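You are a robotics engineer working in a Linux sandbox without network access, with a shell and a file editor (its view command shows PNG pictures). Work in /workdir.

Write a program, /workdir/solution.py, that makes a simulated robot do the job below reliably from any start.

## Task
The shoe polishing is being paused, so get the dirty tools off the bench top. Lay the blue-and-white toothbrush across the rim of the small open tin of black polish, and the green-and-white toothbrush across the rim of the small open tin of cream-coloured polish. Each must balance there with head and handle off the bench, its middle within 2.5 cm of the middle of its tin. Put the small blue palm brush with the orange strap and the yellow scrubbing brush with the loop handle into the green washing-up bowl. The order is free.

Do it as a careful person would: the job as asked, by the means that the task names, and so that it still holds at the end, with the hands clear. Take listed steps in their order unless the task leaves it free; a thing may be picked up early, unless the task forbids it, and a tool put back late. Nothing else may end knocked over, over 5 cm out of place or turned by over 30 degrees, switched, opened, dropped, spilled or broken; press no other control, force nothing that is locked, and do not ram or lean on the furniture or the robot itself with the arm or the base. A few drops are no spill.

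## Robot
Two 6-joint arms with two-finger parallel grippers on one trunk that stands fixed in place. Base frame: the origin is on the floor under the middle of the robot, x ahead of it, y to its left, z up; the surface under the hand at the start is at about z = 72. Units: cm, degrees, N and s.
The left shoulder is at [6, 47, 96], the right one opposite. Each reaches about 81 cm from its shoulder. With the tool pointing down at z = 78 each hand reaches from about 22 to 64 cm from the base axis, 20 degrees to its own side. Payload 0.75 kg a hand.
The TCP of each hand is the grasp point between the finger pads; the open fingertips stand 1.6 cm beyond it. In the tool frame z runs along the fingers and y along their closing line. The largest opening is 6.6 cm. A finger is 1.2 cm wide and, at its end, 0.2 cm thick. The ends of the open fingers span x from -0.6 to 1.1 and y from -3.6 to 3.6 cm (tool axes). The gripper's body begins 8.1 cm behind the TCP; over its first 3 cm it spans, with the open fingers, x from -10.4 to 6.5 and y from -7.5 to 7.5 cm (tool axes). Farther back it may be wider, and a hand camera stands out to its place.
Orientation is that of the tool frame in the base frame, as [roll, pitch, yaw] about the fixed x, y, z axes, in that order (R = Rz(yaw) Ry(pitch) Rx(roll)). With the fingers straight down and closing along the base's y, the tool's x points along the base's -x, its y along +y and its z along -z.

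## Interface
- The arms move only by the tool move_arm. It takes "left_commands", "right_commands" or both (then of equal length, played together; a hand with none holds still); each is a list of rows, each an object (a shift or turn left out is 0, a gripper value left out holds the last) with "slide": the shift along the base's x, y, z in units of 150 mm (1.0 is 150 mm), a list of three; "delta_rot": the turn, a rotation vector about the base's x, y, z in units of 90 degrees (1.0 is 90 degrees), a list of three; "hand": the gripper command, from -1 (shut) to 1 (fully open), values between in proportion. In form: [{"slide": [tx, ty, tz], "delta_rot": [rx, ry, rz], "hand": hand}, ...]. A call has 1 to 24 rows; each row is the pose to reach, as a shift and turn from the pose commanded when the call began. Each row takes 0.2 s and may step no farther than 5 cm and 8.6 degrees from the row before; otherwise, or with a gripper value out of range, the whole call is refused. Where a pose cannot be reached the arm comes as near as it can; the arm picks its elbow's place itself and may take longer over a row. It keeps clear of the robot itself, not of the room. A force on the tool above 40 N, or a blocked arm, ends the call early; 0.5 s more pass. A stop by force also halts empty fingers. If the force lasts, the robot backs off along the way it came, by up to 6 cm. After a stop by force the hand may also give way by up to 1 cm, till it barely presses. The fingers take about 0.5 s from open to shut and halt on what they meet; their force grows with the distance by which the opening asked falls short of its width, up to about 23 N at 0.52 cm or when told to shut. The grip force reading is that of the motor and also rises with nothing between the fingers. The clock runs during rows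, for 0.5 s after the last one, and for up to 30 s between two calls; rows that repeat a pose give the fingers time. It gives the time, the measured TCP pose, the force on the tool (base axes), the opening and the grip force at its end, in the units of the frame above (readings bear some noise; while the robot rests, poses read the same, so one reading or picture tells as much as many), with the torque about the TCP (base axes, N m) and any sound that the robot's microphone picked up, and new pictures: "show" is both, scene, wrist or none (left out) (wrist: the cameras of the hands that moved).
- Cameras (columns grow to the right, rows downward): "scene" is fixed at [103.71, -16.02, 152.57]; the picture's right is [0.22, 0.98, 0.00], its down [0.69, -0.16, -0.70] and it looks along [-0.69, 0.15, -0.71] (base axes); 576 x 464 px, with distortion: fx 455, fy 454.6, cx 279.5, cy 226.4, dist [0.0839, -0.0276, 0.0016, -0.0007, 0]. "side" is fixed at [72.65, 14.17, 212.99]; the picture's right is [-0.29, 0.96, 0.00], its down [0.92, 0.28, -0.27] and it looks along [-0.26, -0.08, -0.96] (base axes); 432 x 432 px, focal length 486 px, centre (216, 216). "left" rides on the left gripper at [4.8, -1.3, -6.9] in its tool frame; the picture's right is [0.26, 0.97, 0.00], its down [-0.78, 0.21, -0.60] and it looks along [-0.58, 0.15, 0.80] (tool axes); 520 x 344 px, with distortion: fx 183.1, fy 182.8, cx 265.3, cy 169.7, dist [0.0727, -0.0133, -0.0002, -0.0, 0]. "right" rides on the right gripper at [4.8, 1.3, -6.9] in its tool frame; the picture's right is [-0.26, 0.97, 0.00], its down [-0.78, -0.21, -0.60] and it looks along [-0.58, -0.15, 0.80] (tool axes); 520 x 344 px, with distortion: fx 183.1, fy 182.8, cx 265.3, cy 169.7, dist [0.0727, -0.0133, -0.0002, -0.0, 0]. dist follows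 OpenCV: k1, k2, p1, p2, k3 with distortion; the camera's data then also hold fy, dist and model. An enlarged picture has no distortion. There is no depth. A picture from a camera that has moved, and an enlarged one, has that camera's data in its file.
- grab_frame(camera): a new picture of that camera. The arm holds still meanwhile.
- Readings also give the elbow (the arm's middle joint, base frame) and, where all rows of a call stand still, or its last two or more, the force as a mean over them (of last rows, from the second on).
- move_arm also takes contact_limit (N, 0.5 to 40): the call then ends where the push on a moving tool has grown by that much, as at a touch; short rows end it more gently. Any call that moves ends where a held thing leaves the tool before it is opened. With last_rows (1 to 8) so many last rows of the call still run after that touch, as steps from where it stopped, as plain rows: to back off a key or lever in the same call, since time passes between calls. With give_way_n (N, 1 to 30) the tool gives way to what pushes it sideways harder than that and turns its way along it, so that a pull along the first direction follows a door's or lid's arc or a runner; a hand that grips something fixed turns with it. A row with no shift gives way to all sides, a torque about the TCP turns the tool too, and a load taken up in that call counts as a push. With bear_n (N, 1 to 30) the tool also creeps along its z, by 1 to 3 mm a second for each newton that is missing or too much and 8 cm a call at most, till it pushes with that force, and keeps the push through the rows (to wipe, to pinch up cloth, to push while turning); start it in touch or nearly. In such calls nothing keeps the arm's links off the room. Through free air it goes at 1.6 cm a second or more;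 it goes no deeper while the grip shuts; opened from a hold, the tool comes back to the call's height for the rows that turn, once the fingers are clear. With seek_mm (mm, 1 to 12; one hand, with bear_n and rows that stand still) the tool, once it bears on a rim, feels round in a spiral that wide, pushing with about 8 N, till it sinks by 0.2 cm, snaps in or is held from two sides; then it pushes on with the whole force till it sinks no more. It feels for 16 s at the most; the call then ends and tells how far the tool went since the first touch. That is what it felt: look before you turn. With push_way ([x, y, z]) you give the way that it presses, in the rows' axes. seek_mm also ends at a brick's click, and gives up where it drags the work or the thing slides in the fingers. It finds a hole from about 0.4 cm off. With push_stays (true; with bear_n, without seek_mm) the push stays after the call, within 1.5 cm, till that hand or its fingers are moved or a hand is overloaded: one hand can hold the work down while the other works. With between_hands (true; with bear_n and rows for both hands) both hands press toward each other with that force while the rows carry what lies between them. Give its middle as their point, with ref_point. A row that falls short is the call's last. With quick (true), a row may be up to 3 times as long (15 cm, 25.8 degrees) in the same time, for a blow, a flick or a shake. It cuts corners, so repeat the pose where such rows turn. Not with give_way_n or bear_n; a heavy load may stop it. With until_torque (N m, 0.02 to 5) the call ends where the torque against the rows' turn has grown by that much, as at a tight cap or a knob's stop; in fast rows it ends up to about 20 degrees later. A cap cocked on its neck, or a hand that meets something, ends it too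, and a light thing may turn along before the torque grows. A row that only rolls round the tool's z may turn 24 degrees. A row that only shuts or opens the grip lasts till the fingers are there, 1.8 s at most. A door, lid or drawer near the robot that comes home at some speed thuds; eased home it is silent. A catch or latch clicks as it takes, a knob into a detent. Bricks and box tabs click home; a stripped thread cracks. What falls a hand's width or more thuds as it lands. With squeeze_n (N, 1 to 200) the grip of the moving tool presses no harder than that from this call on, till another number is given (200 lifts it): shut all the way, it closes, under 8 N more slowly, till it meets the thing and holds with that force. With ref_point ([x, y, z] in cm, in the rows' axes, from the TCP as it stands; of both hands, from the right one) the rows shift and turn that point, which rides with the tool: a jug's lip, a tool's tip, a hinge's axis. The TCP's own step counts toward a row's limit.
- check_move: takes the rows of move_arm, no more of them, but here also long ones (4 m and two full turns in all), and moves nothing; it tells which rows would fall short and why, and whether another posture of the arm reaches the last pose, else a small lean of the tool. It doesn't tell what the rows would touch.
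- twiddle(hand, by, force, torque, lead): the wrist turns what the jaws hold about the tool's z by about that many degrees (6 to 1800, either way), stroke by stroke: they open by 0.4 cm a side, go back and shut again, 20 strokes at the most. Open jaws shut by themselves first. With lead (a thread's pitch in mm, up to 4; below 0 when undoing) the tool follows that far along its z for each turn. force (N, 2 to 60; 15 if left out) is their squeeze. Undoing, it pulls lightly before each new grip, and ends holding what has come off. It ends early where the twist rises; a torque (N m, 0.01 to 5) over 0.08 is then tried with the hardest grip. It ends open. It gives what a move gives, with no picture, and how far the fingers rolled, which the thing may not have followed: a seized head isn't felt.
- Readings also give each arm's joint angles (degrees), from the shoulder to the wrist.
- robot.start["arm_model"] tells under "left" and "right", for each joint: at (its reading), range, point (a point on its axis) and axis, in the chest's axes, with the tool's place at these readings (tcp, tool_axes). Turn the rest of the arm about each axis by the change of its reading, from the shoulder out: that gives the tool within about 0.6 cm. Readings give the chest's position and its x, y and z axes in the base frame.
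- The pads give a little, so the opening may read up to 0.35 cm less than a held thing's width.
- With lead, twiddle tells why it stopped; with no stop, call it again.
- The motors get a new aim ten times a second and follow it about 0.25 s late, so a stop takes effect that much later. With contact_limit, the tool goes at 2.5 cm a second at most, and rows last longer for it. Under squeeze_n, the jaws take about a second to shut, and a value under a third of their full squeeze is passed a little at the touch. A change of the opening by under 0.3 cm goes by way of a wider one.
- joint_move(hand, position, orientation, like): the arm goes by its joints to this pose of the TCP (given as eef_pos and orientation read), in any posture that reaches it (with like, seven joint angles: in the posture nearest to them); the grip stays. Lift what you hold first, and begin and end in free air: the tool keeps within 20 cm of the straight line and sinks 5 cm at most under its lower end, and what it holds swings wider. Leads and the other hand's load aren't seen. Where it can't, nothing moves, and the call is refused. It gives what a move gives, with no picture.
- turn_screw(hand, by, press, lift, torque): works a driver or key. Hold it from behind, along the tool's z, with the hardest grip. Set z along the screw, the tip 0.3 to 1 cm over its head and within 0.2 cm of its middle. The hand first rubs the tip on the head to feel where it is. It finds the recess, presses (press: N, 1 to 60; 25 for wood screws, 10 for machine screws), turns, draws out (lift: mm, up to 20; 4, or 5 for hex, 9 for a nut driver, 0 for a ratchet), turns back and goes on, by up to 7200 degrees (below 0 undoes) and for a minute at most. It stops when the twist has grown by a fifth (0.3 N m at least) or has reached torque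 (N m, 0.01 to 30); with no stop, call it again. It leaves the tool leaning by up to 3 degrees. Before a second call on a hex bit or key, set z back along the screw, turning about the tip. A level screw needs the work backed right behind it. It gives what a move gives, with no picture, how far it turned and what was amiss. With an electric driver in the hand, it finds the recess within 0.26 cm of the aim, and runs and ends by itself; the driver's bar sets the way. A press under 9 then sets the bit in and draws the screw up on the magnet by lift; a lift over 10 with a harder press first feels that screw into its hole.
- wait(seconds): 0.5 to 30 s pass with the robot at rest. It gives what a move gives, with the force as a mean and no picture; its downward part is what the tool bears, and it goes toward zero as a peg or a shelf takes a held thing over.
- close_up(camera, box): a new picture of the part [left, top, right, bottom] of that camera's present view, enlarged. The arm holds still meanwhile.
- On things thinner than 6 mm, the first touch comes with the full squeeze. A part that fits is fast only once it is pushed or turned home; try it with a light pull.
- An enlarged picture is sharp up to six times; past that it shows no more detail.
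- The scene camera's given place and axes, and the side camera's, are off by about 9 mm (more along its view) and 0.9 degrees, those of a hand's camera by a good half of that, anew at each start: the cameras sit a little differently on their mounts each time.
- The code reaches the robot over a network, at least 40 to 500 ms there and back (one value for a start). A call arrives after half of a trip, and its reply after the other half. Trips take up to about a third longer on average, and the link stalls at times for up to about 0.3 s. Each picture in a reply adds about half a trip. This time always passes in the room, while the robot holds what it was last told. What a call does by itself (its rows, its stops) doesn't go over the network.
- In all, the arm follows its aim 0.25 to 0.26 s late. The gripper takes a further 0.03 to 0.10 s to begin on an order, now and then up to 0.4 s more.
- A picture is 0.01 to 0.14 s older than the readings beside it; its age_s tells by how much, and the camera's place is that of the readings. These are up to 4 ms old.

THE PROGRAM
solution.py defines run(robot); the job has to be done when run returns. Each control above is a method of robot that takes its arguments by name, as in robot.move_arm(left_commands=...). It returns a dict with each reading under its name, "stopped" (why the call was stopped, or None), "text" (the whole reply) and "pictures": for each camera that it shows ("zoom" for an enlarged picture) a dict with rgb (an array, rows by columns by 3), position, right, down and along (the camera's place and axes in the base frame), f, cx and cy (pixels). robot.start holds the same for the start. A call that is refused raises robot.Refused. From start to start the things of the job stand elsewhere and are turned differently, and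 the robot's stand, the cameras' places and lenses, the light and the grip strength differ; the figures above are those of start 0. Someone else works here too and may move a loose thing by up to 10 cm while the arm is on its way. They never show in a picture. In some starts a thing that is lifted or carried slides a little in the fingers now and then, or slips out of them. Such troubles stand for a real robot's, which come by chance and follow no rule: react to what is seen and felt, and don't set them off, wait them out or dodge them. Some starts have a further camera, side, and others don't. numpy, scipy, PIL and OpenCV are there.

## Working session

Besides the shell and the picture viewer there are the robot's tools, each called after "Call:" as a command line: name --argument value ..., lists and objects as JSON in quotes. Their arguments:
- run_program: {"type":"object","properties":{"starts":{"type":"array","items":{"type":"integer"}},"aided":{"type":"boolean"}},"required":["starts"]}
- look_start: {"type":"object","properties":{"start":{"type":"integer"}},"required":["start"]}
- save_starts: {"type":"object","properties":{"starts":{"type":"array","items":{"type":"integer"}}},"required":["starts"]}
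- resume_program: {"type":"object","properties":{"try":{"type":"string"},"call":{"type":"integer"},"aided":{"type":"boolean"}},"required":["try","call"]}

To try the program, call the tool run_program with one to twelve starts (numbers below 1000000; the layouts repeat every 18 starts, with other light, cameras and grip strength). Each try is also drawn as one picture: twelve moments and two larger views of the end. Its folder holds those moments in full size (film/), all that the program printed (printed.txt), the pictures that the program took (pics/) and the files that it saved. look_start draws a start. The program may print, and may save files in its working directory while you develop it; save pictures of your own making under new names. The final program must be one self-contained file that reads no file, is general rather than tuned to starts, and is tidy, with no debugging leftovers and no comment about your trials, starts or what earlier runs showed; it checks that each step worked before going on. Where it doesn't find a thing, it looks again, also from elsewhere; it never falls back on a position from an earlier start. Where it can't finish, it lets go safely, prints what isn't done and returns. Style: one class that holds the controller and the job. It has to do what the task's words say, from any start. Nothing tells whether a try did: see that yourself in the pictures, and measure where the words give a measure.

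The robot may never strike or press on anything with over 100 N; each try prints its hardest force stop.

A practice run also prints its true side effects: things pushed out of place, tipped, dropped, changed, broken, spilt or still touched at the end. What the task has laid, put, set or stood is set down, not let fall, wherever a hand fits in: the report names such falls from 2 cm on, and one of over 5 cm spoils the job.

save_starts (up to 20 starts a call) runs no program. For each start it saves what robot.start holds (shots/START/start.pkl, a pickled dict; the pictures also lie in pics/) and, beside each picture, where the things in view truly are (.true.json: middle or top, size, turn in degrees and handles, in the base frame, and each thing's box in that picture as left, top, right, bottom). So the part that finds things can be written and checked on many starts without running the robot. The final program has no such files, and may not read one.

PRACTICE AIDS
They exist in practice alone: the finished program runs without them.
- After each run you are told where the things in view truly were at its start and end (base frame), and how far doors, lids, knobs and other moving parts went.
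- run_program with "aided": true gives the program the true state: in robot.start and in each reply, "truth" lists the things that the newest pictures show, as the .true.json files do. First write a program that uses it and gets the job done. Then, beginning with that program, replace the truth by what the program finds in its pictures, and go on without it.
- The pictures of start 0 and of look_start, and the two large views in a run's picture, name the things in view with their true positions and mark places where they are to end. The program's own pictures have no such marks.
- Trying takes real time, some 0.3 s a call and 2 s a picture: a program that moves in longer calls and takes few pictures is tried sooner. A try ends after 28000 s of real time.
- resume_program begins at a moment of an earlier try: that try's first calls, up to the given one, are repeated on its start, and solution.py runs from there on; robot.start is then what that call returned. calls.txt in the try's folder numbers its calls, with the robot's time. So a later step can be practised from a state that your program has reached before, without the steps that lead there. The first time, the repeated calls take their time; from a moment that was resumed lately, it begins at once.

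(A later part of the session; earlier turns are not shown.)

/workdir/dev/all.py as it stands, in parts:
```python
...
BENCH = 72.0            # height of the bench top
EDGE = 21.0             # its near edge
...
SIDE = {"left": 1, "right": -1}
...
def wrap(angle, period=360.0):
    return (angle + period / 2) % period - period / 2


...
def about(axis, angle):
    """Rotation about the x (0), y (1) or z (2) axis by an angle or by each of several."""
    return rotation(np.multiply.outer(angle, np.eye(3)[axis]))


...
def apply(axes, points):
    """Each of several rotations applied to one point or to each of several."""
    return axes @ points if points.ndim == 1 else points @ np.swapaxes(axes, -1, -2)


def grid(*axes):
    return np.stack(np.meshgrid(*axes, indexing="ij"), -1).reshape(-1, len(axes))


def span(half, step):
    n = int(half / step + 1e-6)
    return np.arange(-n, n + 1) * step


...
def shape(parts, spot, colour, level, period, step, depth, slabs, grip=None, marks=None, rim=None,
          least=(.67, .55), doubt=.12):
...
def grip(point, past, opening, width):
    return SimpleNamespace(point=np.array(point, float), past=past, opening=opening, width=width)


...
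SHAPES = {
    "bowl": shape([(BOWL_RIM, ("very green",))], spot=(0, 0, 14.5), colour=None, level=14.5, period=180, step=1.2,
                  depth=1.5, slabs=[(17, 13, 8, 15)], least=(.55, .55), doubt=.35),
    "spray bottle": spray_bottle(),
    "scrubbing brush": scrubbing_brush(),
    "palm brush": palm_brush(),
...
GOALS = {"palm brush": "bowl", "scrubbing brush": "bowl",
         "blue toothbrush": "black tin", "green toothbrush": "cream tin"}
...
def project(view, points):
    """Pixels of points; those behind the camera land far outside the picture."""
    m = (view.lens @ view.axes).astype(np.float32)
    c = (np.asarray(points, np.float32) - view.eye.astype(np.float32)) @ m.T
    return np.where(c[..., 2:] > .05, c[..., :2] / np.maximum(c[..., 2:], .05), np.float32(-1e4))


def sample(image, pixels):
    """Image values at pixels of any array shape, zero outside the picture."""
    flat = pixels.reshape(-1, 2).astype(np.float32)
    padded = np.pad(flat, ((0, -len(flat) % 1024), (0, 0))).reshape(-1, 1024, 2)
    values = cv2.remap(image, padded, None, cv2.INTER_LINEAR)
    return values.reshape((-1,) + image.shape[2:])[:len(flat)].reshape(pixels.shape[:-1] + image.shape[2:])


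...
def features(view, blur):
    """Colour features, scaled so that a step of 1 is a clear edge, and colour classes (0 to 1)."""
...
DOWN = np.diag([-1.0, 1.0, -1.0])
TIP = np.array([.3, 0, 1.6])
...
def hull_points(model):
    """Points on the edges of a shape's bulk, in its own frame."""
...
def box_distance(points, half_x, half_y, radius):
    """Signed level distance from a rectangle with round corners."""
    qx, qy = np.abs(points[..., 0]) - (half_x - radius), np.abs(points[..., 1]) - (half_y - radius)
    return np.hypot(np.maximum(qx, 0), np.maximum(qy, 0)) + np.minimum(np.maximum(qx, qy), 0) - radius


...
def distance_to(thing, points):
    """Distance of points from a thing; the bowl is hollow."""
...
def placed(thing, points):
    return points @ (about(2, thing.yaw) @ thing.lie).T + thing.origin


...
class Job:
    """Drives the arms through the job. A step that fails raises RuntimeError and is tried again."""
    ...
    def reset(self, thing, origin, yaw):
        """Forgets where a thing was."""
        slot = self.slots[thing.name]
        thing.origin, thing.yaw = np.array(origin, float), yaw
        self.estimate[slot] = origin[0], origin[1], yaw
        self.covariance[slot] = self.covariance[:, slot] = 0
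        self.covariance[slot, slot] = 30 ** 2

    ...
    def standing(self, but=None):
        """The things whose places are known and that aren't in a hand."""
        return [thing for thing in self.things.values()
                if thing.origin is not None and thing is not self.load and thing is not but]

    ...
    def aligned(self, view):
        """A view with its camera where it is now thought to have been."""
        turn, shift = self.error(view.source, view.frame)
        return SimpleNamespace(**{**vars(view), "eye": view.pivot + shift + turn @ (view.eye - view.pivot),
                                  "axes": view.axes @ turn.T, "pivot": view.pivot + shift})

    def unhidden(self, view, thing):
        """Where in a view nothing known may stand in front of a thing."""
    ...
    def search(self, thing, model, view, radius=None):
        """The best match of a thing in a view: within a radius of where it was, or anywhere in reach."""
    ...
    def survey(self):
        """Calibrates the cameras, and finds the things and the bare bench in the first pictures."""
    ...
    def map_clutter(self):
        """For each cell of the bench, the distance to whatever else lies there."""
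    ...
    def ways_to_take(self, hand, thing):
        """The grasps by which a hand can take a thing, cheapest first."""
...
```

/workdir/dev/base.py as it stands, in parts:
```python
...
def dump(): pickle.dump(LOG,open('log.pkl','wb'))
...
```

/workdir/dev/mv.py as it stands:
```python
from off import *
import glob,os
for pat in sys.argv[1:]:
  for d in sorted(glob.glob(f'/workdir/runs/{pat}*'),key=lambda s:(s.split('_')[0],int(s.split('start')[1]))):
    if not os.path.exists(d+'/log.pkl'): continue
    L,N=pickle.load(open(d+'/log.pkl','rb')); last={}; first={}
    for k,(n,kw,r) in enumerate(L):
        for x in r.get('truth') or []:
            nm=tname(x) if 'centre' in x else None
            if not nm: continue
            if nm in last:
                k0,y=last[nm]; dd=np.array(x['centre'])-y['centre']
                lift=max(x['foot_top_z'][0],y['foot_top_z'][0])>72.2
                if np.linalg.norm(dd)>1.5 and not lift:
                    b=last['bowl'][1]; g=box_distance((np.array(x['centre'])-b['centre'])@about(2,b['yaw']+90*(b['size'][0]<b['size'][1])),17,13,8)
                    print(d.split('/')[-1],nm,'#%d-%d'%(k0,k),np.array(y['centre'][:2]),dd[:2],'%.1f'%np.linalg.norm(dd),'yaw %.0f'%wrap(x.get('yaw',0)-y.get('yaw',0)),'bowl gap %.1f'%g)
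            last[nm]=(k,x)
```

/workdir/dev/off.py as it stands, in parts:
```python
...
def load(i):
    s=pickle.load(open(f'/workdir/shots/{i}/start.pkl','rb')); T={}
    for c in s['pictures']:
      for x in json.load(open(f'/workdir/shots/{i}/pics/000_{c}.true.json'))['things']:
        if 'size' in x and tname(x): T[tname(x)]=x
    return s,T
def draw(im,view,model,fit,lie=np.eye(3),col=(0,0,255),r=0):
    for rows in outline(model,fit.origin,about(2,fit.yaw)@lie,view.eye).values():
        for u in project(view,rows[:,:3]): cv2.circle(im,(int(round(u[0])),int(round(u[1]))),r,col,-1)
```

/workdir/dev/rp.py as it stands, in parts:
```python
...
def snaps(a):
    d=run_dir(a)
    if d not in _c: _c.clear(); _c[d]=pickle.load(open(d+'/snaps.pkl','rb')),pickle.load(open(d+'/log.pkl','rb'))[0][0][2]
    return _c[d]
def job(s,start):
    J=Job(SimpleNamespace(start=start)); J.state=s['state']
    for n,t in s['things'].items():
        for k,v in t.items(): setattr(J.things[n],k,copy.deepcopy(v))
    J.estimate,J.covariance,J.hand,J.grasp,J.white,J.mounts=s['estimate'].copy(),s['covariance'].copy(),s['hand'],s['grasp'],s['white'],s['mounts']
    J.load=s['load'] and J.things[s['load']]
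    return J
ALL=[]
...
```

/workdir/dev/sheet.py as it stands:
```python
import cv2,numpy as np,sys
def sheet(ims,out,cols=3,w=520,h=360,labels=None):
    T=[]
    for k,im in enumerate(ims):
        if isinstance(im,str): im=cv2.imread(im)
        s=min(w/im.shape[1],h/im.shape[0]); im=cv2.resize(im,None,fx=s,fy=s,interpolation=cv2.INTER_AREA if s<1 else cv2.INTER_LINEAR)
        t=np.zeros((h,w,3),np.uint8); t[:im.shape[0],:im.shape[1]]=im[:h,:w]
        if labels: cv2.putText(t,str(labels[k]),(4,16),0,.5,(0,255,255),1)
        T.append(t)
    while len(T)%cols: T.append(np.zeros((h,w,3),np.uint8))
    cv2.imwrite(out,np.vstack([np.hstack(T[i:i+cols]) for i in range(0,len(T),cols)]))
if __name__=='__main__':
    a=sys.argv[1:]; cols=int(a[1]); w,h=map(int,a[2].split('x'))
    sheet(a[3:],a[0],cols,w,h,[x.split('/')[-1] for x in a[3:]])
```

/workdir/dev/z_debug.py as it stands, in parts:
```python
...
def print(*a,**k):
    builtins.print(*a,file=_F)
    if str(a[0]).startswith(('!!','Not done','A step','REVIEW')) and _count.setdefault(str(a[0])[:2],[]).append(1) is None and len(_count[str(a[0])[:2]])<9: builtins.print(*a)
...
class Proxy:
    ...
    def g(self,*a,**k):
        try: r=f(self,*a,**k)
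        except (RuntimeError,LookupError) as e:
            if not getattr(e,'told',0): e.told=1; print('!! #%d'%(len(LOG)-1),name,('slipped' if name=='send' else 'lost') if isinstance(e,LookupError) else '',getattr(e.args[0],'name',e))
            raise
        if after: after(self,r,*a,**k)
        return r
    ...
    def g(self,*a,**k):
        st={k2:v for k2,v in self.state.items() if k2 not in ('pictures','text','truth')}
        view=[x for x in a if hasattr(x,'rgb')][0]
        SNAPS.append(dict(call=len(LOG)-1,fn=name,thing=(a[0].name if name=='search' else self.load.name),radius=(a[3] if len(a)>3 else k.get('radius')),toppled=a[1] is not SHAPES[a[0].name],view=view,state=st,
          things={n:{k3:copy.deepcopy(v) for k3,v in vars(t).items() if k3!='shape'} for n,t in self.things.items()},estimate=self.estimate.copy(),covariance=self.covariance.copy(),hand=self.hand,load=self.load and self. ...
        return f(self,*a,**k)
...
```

```bash
cd /workdir/dev; export OMP_NUM_THREADS=1; python3 mv.py 006 007 008 009 013
```

```text
007_start5 scrubbing brush #46-47 [ 31.6 -38.5] [-0.4 -6.6] 6.6 yaw -3 bowl gap 28.4
007_start7 palm brush #7-8 [27.3 35. ] [3.6 8.1] 8.9 yaw -9 bowl gap 28.5
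007_start9 scrubbing brush #50-51 [ 32.2 -23.1] [4.3 5.9] 7.3 yaw 0 bowl gap 7.1
007_start10 palm brush #7-8 [29.  31.4] [4.1 5.5] 6.9 yaw -1 bowl gap 23.8
008_start14 scrubbing brush #50-51 [ 38.8 -31.9] [3.  9.3] 9.8 yaw 1 bowl gap 8.7
008_start18 blue toothbrush #78-79 [41.6 25.9] [-4.7  5. ] 6.9 yaw -1 bowl gap 20.6
009_start13 blue toothbrush #89-90 [46.6 43.5] [5.5 7.8] 9.5 yaw 4 bowl gap 35.9
009_start25 scrubbing brush #44-45 [ 30.4 -43.1] [ 1.  -4.9] 5.0 yaw 1 bowl gap 34.8
009_start28 blue toothbrush #83-84 [38.8 35. ] [-9.2  2.8] 9.6 yaw 19 bowl gap 24.6
013_start34 palm brush #7-8 [27.5 24.6] [ 6.2 -3.6] 7.2 yaw 4 bowl gap 3.1
013_start34 palm brush #8-9 [33.7 21. ] [ 1.5 -0.8] 1.7 yaw 1 bowl gap 2.4
013_start40 palm brush #7-8 [35.1 29.3] [-3.2  3.9] 5.0 yaw 1 bowl gap 19.6
```

```bash
cd /workdir/dev; export OMP_NUM_THREADS=1; cat > mc.py <<'E'
"""moved things: how often is there no grasp?"""
from off import *
from multiprocessing import Pool
def setup(i):
    s,T=load(i); J=Job(SimpleNamespace(start=s)); J.survey()
    for n,x in T.items():
        t=J.things[n]; yaw=x['yaw']
        if t.origin is not None and n!='spray bottle':
            yaw=t.yaw+wrap(yaw-t.yaw,90)
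        J.reset(t,[*x['centre'][:2],BENCH],yaw)
    if J.things['spray bottle'].origin is None: J.reset(J.things['spray bottle'],[57,-50,72],110)
    for h in SIDE: J.estimate[J.slots[h]]=0
    J.map_clutter(); return J
def moves(J,n,rng,count):
    t=J.things[n]; o,y=t.origin.copy(),t.yaw; k=0
    for _ in range(count*10):
        t.origin=o+about(2,rng.uniform(0,360))@[rng.uniform(5,10),0,0]; t.yaw=y+rng.normal()*6
        P=placed(t,hull_points(t.shape)); P[:,2]=72.5
        b=J.bowl
        if P[:,0].min()<EDGE or box_distance((P-b.origin)@about(2,b.yaw),17,13,8).min()<-1: continue
        if any(distance_to(u,P).min()<.3 for u in J.standing(but=t) if u is not b): continue
        yield t; k+=1
        if k==count: break
    t.origin,t.yaw=o,y
def one(i):
    J=setup(i); rng=np.random.default_rng(i); out=[]
    for n in GOALS:
        for t in moves(J,n,rng,25):
            c=min([w.cost for h in SIDE for w in J.ways_to_take(h,t)[:1]],default=1e3)
            b=J.bowl; P=placed(t,hull_points(t.shape))
            out.append((i,n,t.origin.copy(),t.yaw,c,box_distance((P-b.origin)@about(2,b.yaw),17,13,8).min(),min((distance_to(u,P).min(),u.name) for u in J.standing(but=t) if u is not b)))
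    return out
if __name__=='__main__':
    R=sum(Pool(2).map(one,range(18),1),[]); pickle.dump(R,open('mc.pkl','wb'))
    for n in GOALS:
        c=np.array([r[4] for r in R if r[1]==n]); print(n,len(c),'none %.3f  >60 %.3f >30 %.3f >15 %.3f'%((c>=1e3).mean(),(c>60).mean(),(c>30).mean(),(c>15).mean()))
    for r in R:
        if r[4]>60: print(r[0],r[1],r[2][:2],'%.0f cost %.0f bowl %.1f'%r[3:6],'%.1f %s'%r[6])
E
time python3 mc.py
```

```text
palm brush 450 none 0.004  >60 0.004 >30 0.004 >15 0.004
scrubbing brush 450 none 0.009  >60 0.009 >30 0.009 >15 0.009
blue toothbrush 450 none 0.016  >60 0.016 >30 0.016 >15 0.016
green toothbrush 450 none 0.056  >60 0.056 >30 0.058 >15 0.062
4 scrubbing brush [ 28.06 -14.47] 136 cost 1000 bowl -0.6 5.8 green toothbrush
4 green toothbrush [ 37.06 -29.31] 261 cost 1000 bowl 7.7 1.6 scrubbing brush
4 green toothbrush [ 36.6  -24.47] 285 cost 1000 bowl 2.9 1.2 scrubbing brush
4 green toothbrush [ 36.84 -28.87] 276 cost 1000 bowl 7.1 0.8 scrubbing brush
6 blue toothbrush [39.29 27.96] 264 cost 1000 bowl 1.5 1.4 palm brush
7 blue toothbrush [32.78 32.14] 270 cost 1000 bowl 8.3 0.6 palm brush
7 blue toothbrush [32.9  33.87] 271 cost 1000 bowl 9.8 0.7 palm brush
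8 green toothbrush [ 35.48 -44.  ] 265 cost 1000 bowl 27.0 0.4 scrubbing brush
8 green toothbrush [ 37.05 -43.98] 261 cost 1000 bowl 27.1 2.0 scrubbing brush
8 green toothbrush [ 36.75 -31.52] 275 cost 1000 bowl 14.6 1.2 scrubbing brush
9 scrubbing brush [ 31.09 -14.12] 174 cost 1000 bowl -0.7 6.4 green toothbrush
9 scrubbing brush [ 29.68 -14.88] 169 cost 1000 bowl 0.2 7.5 green toothbrush
9 scrubbing brush [ 33.12 -14.48] 171 cost 1000 bowl -0.8 4.3 green toothbrush
9 blue toothbrush [42.24 32.08] 275 cost 1000 bowl 5.0 0.6 palm brush
10 blue toothbrush [34.61 29.37] 258 cost 1000 bowl 6.9 1.1 palm brush
10 blue toothbrush [34.8  31.66] 267 cost 1000 bowl 9.2 0.9 palm brush
10 blue toothbrush [34.5  27.06] 269 cost 1000 bowl 4.6 0.6 palm brush
10 green toothbrush [ 49.88 -33.15] 274 cost 1000 bowl 10.4 0.8 scrubbing brush
10 green toothbrush [ 49.56 -45.95] 260 cost 1000 bowl 23.4 0.8 spray bottle
10 green toothbrush [ 49.63 -35.39] 270 cost 1000 bowl 12.6 1.0 scrubbing brush
10 green toothbrush [ 49.28 -46.6 ] 260 cost 1000 bowl 24.0 1.0 spray bottle
10 green toothbrush [ 48.35 -49.25] 270 cost 1000 bowl 26.4 1.3 scrubbing brush
10 green toothbrush [ 49.   -33.08] 267 cost 1000 bowl 10.3 0.6 scrubbing brush
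10 green toothbrush [ 49.28 -34.02] 260 cost 1000 bowl 11.5 1.1 scrubbing brush
10 green toothbrush [ 49.91 -31.53] 274 cost 1000 bowl 8.8 1.0 scrubbing brush
10 green toothbrush [ 50.57 -31.09] 267 cost 1000 bowl 8.6 2.0 scrubbing brush
10 green toothbrush [ 47.73 -45.67] 268 cost 1000 bowl 22.8 0.4 scrubbing brush
10 green toothbrush [ 49.44 -33.55] 274 cost 1000 bowl 10.8 0.4 scrubbing brush
10 green toothbrush [ 48.61 -49.2 ] 273 cost 1000 bowl 26.4 1.1 scrubbing brush
13 green toothbrush [ 42.53 -38.17] 271 cost 1000 bowl 17.9 1.2 scrubbing brush
14 green toothbrush [ 47.61 -38.88] 268 cost 1000 bowl 15.7 1.5 scrubbing brush
15 green toothbrush [ 48.86 -51.28] 273 cost 1000 bowl 29.4 1.0 spray bottle
15 green toothbrush [ 49.47 -50.67] 273 cost 1000 bowl 28.9 0.4 spray bottle
16 palm brush [32.34 22.46] 11 cost 1000 bowl 1.4 4.1 blue toothbrush
16 palm brush [33.67 20.7 ] 15 cost 1000 bowl -0.5 4.9 blue toothbrush
17 green toothbrush [ 38.95 -28.58] 276 cost 1000 bowl 11.7 0.5 scrubbing brush
17 green toothbrush [ 49.28 -45.04] 266 cost 1000 bowl 27.7 1.1 spray bottle
17 green toothbrush [ 38.79 -29.72] 279 cost 1000 bowl 12.9 0.4 scrubbing brush
real	1m17.188s
user	2m25.586s
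sys	0m4.591s
```

```bash
cd /workdir/dev; export OMP_NUM_THREADS=1; cat > mc2.py <<'E'
from mc import *
import off
def mk(rolls,skews,alongs,leans):
    def grasps(model):
        flip,lean,roll,skew,along=grid([0,180],leans,rolls,skews,alongs).T
        axes = about(2, flip+skew) @ about(0, roll) @ about(1, lean) @ DOWN
        tcp = model.grip.point + apply(axes, np.array([0, 0, model.grip.past]) - TIP)+np.outer(along,[1,0,0])
        corners = TIP + grid([-.55, .55], [-model.grip.opening / 2, model.grip.opening / 2], [0])
        lowest = (tcp[:, None] + apply(axes, corners))[..., 2].min(1)
        tcp[:, 2] += np.maximum(min(model.grip.point[2] - model.grip.past, .2) - lowest, 0)
        cost = (lean / 24) ** 2 + (roll / 7) ** 2+(skew/5)**2+along**2
        return [SimpleNamespace(tcp=p, axes=r, cost=c,d=d) for p, r, c,d in zip(tcp, axes, cost,zip(lean,roll,skew,along))]
    return grasps
R=[r for r in pickle.load(open('mc.pkl','rb')) if r[4]>30 and ('tooth' not in r[1] or r[6][1]=='spray bottle')]
R.append((16,'palm brush',np.array([35.2,20.2,72]),15))
for r in R:
    J=setup(r[0]); t=J.things[r[1]]; t.origin,t.yaw=r[2],r[3]
    if 'tooth' in r[1]: J.things['scrubbing brush'].origin=None
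    s=''
    for opt in ([span(20,10),[0],[0],span(48,8)],[span(10,10),span(20,10),[0],span(48,8)],[span(10,10),span(20,10),[0],span(64,8)],[span(20,10),span(20,10),[0],span(64,8)],[span(30,10),span(20,10),span(3,3),span(64,8)]):
        off.grasps=mk(*opt); w=sorted([w for h in SIDE for w in J.ways_to_take(h,t)[:1]],key=lambda w:w.cost)
        s+=' | '+('%3.0f %s'%(w[0].cost,np.array(w[0].d).astype(int)) if w else '-')
    print(r[0],r[1][:6],r[2][:2].round(),s)
E
time python3 mc2.py
```

```text
4 scrubb [ 28. -14.]  | - |  28 [-16 -10 -20   0] |  28 [-16 -10 -20   0] |  24 [ 56  20 -10   0] |  13 [24 10  0 -3]
9 scrubb [ 31. -14.]  | - | - | - | - |  39 [ 56  20 -10  -3]
9 scrubb [ 30. -15.]  | - | - | - |  36 [ 56  20 -20   0] |  21 [-32 -10 -10  -3]
9 scrubb [ 33. -14.]  | - | - | - |  35 [ 56  20 -20   0] |  20 [-32 -10 -10  -3]
10 green  [ 50. -46.]  |  15 [40  0  0  0] |  13 [ 32 -10  10   0] |  13 [ 32 -10  10   0] |  13 [ 32 -10  10   0] |  13 [ 32 -10  10   0]
10 green  [ 49. -47.]  |  17 [ 40 -10   0   0] |  17 [ 32 -10  10   0] |  17 [ 32 -10  10   0] |  17 [ 32 -10  10   0] |  15 [ 24 -10   0  -3]
15 green  [ 49. -51.]  | - | - | - | - |  22 [ 32 -10  10  -3]
15 green  [ 49. -51.]  | - | - | - | - |  22 [ 32 -10  10  -3]
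16 palm b [32. 22.]  |  17 [ 32 -20   0   0] |  21 [ 40 -10  10   0] |  21 [ 40 -10  10   0] |  16 [ 32 -20  10   0] |  16 [ 32 -20  10   0]
16 palm b [34. 21.]  | - |  32 [-48  10  20   0] |  32 [-48  10  20   0] |  32 [-48  10  20   0] |  26 [ 32 -20  10   3]
17 green  [ 49. -45.]  | - |  23 [ 40 -10  10   0] |  23 [ 40 -10  10   0] |  23 [ 40 -10  10   0] |  16 [ 32 -10   0  -3]
16 palm b [35. 20.]  | - | - |  39 [-56   0  20   0] |  39 [-56   0  20   0] |  28 [-48  10  10   3]
real	1m31.379s
user	1m29.695s
sys	0m1.854s
```

```bash
cd /workdir/dev; export OMP_NUM_THREADS=1; cat > tmpv.py <<'E'
from rp import *
S,start=snaps('013_start34')
ims=[];lab=[]
for s in S:
    if s['thing']=='palm brush' and s['call'] in (9,28):
        J=job(s,start); v=J.aligned(s['view']); x=s['truth']['palm brush']
        u=project(v,np.array(x['centre'])).astype(int); h=70 if s['call']==9 else 36
        sl=np.s_[u[1]-h:u[1]+h,u[0]-h:u[0]+h]
        E,C=features(v,.8)
        ims+=[np.clip(v.rgb[sl][:,:,::-1]*4.,0,255).astype(np.uint8)]+[cv2.cvtColor(np.clip(128+40*E[k][sl],0,255).astype(np.uint8),cv2.COLOR_GRAY2BGR) for k in ('very blue','blue','orange')]
        lab+=['x4','very blue','blue','orange']
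        for p in ([2.5,0,2.4],[0,0,2.8],[0,4,0],[6,0,0]): print(sample(v.rgb,project(v,(np.array(p)@about(2,x['yaw']).T+[*x['centre'][:2],72])[None])),end=' ')
        print(v.white)
sheet(ims,'/workdir/dev/a.png',4,300,300,lab)
E
python3 tmpv.py
```

```text
[[16 29 36]] [[47 40  9]] [[ 9 14 13]] [[22 33 41]] [76. 92. 99.]
[[12 32 39]] [[57 54 10]] [[ 7 10 10]] [[11 22 16]] [76. 92. 99.]
```

View /workdir/dev/a.png

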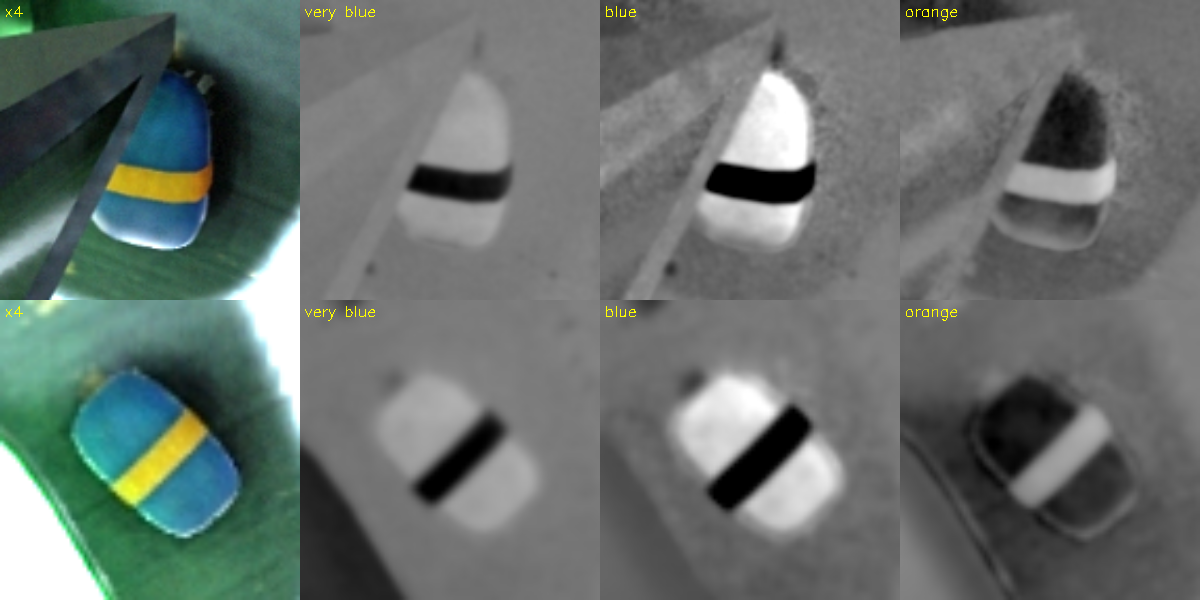

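```bash
cd /workdir/dev; export OMP_NUM_THREADS=1; cat > reg2.py <<'E'
"""palm feature variants"""
from rp import *
from multiprocessing import Pool
_f=off.features
V=[None]
def feat(view,blur):
    e,c=_f(view,blur)
    rgb = cv2.GaussianBlur(view.rgb.astype(np.float32), (0, 0), blur) * (100 / view.white).astype(np.float32)
    k=V[0]
    if k=='log': e['very blue']=e['blue']
    elif k:
        q=np.sqrt(rgb+k[1]); e['very blue']=(q[...,2]-q[...,:2].mean(-1))/k[0]
    return e,c
off.features=feat
VS=[None,'log',(.5,0),(.7,0)]
def one(d):
    S,start=snaps(d); out=[]
    for s in S:
        if s['thing']!='palm brush' or s['fn']!='search': continue
        row=[]
        for v in VS:
            V[0]=v; ALL.clear()
            J=job(s,start); t=J.things[s['thing']]; f=J.search(t,SHAPES[t.name],s['view'],s['radius']); x=s['truth'].get(t.name)
            row.append([np.nan]*6 if not f or not x else np.r_[f.origin[:2]-x['centre'][:2],wrap(f.yaw-x['yaw'],180),f.quality,f.visible,f.colour])
        out.append((d,s['call'],s['view'].source,np.array(row)))
    return out
if __name__=='__main__':
    ds=[d.split('/')[-1] for p in sys.argv[1:] for d in sorted(glob.glob('/workdir/runs/'+p+'*'))]
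    R=sum(Pool(2).map(one,ds,1),[])
    for hand in (1,0):
        A=np.array([r[3] for r in R if (r[2] in SIDE)==hand])
        for i,v in enumerate(VS):
            e=A[:,i]; e=e[~np.isnan(e[:,0])]; d=np.hypot(e[:,0],e[:,1])
            print(hand,v,len(A),len(e),'d',np.percentile(d,[50,90,97,100]),'yaw',np.percentile(abs(e[:,2]),[50,90,97,100]),'q',np.percentile(e[:,3],[0,5,50]))
    for r in R:
        a=r[3]
        if np.isnan(a[:,0]).any()!=np.isnan(a[:,0]).all() or np.nanmax(np.r_[0,abs(a[:,2])])>10 or np.ptp(a[:,:2],axis=0).max()>.6: print(*r[:3],' | '.join('%.1f %.0f q%.2f'%(np.hypot(*b[:2]),b[2],b[3]) for b in a))
E
time python3 reg2.py 007 008 009 013 2>&1 | tail -50
```

```text
1 None 181 154 d [0.45 0.96 1.94 2.1 ] yaw [ 1.41  3.3   5.84 84.02] q [0.72 0.82 0.88]
1 log 181 157 d [0.44 0.81 1.5  2.03] yaw [ 1.5   4.14  6.7  73.98] q [0.75 0.77 0.87]
1 (0.5, 0) 181 157 d [0.45 0.88 1.92 2.07] yaw [1.61 4.02 5.65 7.74] q [0.85 0.88 0.92]
1 (0.7, 0) 181 157 d [0.45 0.88 2.03 2.08] yaw [ 1.62  3.46  4.61 73.98] q [0.82 0.85 0.9 ]
0 None 330 287 d [0.32 1.3  2.78 5.67] yaw [ 2.    6.1  11.4  73.48] q [0.68 0.83 0.92]
0 log 330 284 d [0.32 1.09 2.65 4.83] yaw [ 1.86  5.2   8.27 31.5 ] q [0.81 0.85 0.92]
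0 (0.5, 0) 330 284 d [0.34 1.14 2.7  4.27] yaw [ 2.17  7.14 11.51 49.5 ] q [0.85 0.9  0.95]
0 (0.7, 0) 330 286 d [0.33 1.05 2.7  5.06] yaw [ 2.16  6.1  10.71 31.5 ] q [0.81 0.87 0.94]
007_start10 0 scene 4.9 -7 q0.86 | 4.8 -4 q0.82 | nan nan qnan | 5.1 22 q0.84
007_start10 163 scene nan nan qnan | nan nan qnan | 0.1 2 q0.90 | nan nan qnan
007_start10 163 scene 0.1 3 q0.91 | nan nan qnan | nan nan qnan | 0.1 3 q0.92
007_start10 163 side 1.2 40 q0.94 | 0.1 5 q0.96 | 0.4 -0 q0.94 | 0.3 2 q0.95
007_start11 155 scene 0.1 -15 q0.93 | 0.6 -0 q0.90 | 0.7 1 q0.92 | 0.7 1 q0.90
007_start12 148 scene 0.4 4 q0.96 | 0.5 -3 q0.94 | 0.3 -14 q0.97 | 0.3 1 q0.96
007_start6 151 scene 0.6 5 q0.93 | 0.4 7 q0.92 | 0.3 -10 q0.96 | 0.2 -10 q0.95
008_start14 26 left 2.0 -3 q0.88 | 1.5 -14 q0.75 | 2.0 -3 q0.90 | 2.0 -3 q0.86
008_start16 0 scene 3.8 -11 q0.71 | 3.5 -13 q0.84 | 3.5 -12 q0.88 | 3.8 -11 q0.84
008_start16 145 scene 0.8 -12 q0.89 | 0.8 -12 q0.89 | 1.1 -2 q0.93 | 0.9 -1 q0.92
008_start17 147 scene 0.3 -2 q0.91 | 0.2 -2 q0.89 | 0.2 -11 q0.93 | 0.3 -2 q0.92
008_start17 147 side 0.0 13 q0.92 | 0.3 7 q0.91 | 0.3 10 q0.92 | 0.0 13 q0.94
008_start18 151 side 0.5 -2 q0.93 | 0.4 0 q0.93 | 0.5 -2 q0.95 | 0.4 -13 q0.93
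008_start21 185 side 0.1 -10 q0.95 | 0.2 0 q0.94 | 0.2 2 q0.97 | 0.2 2 q0.96
009_start14 162 scene 0.8 -5 q0.92 | 0.6 -5 q0.92 | 0.9 11 q0.92 | 0.9 11 q0.90
009_start28 163 scene 0.2 11 q0.89 | 0.3 8 q0.91 | 0.2 6 q0.95 | 0.2 5 q0.94
009_start31 160 scene 5.7 -73 q0.89 | nan nan qnan | nan nan qnan | nan nan qnan
013_start33 143 side 0.4 2 q0.92 | nan nan qnan | 0.7 -1 q0.93 | 0.5 2 q0.94
013_start34 9 left 1.3 -84 q0.72 | 2.0 -74 q0.93 | 0.1 2 q0.85 | 2.0 -74 q0.90
013_start34 15 left nan nan qnan | 0.2 -6 q0.84 | 0.3 -5 q0.87 | 0.3 -4 q0.82
013_start34 28 left nan nan qnan | 0.4 -3 q0.86 | 0.3 -3 q0.89 | 0.3 -3 q0.85
013_start34 175 left nan nan qnan | 0.5 -3 q0.86 | 0.6 3 q0.89 | 0.5 -3 q0.84
013_start34 218 left nan nan qnan | 0.8 -2 q0.86 | 0.7 -2 q0.89 | 0.7 -2 q0.85
013_start35 152 scene 0.7 2 q0.92 | 0.5 -4 q0.89 | 0.3 -12 q0.93 | 0.7 2 q0.93
013_start35 152 scene 3.7 32 q0.97 | 3.7 32 q0.96 | 3.7 32 q0.99 | 3.7 32 q0.98
013_start35 152 side 0.5 -3 q0.93 | 0.3 -4 q0.93 | 0.3 -13 q0.95 | 0.5 -3 q0.94
013_start37 146 scene 0.4 4 q0.92 | 0.4 4 q0.90 | nan nan qnan | 0.4 5 q0.95
013_start38 149 scene 0.8 30 q0.94 | 0.3 2 q0.90 | 0.4 9 q0.97 | 0.4 8 q0.94
013_start38 149 scene 0.8 29 q0.96 | 0.8 29 q0.94 | 0.4 -7 q0.96 | 0.8 29 q0.97
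013_start38 149 scene 0.4 -1 q0.84 | 0.1 -2 q0.96 | 0.6 22 q0.97 | 0.6 22 q0.95
013_start39 185 scene 0.6 2 q0.94 | 0.7 1 q0.94 | 1.7 -50 q0.98 | 0.6 2 q0.96
013_start40 9 left 1.3 30 q0.79 | nan nan qnan | nan nan qnan | nan nan qnan
013_start40 155 scene 0.3 10 q0.96 | 0.4 12 q0.97 | 0.1 1 q0.99 | 0.3 10 q0.98
013_start40 155 scene 0.3 8 q0.98 | 0.6 13 q0.96 | 0.6 13 q0.98 | 0.3 8 q0.98
013_start44 143 scene 0.6 14 q0.96 | 0.5 10 q0.95 | 0.6 14 q0.98 | 0.6 14 q0.97
real	2m35.506s
user	4m55.854s
sys	0m11.344s
```

```bash
cd /workdir/dev; export OMP_NUM_THREADS=1; cat > tmpv.py <<'E'
from rp import *
S,start=snaps('013_start36')
ims=[];lab=[]
for s in S:
    if s['thing']=='green toothbrush' and s['call'] in (127,):
        J=job(s,start); t=J.things[s['thing']]; ALL.clear(); f=J.search(t,SHAPES[t.name],s['view'],s['radius']); x=s['truth'][t.name]
        print(['%s %.0f q%.2f v%.2f c%.2f'%(g.origin[:2]-x['centre'][:2],wrap(g.yaw-x['yaw'],t.shape.period or 1),g.quality,g.visible,g.colour) for g in ALL])
        v=J.aligned(s['view']); im=v.rgb[:,:,::-1].copy(); k=J.unhidden(v,t); im[k==0]=im[k==0]//2+[70,0,70]
        if f: draw(im,v,f.shape,f,np.eye(3),(0,0,255),1)
        ims.append(im); lab.append(str(s['call']))
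sheet(ims,'/workdir/dev/a.png',3,520,420,lab)
E
python3 tmpv.py
```

```text
['[-1.22 -2.71] -2 q0.53 v1.00 c0.67', '[-31.51  37.12] -161 q0.48 v0.77 c0.99', '[-31.57  42.21] -163 q0.40 v1.00 c0.99', '[-31.93  35.4 ] 16 q0.44 v0.75 c0.98']
['[-1.8 -4.2] -2 q0.58 v1.00 c0.68', '[-0.31 -0.14] 178 q0.56 v1.00 c0.24', '[  6.31 -12.46] 117 q0.37 v1.00 c0.86', '[1.15 3.98] -180 q0.35 v1.00 c0.67']
['[-31.45  37.22] -160 q0.51 v0.79 c1.00', '[-31.07  30.72] 22 q0.59 v0.51 c1.00', '[-31.36  42.69] -162 q0.43 v1.00 c1.00', '[-31.51  35.94] 18 q0.42 v0.79 c1.00']
['[-0.14 -0.64] -0 q0.62 v1.00 c0.94', '[ 2.24 34.48] 172 q0.54 v0.63 c0.61', '[2.14 5.94] 180 q0.45 v1.00 c0.94', '[ 2.97 35.62] 173 q0.51 v0.70 c0.36']
['[-0.02 -0.53] -0 q0.63 v1.00 c1.00', '[2.27 6.06] 180 q0.44 v1.00 c0.98', '[ 0.   -0.51] -0 q0.63 v1.00 c1.00', '[ 13.58 -13.77] 94 q0.41 v0.33 c1.00']
['[-16.18  39.17] -76 q0.72 v0.41 c1.00', '[-16.53  39.15] 104 q0.84 v0.37 c1.00', '[ 2.18 34.21] 170 q0.36 v0.65 c0.92', '[-33.19  38.69] -17 q0.38 v0.41 c0.77']
```

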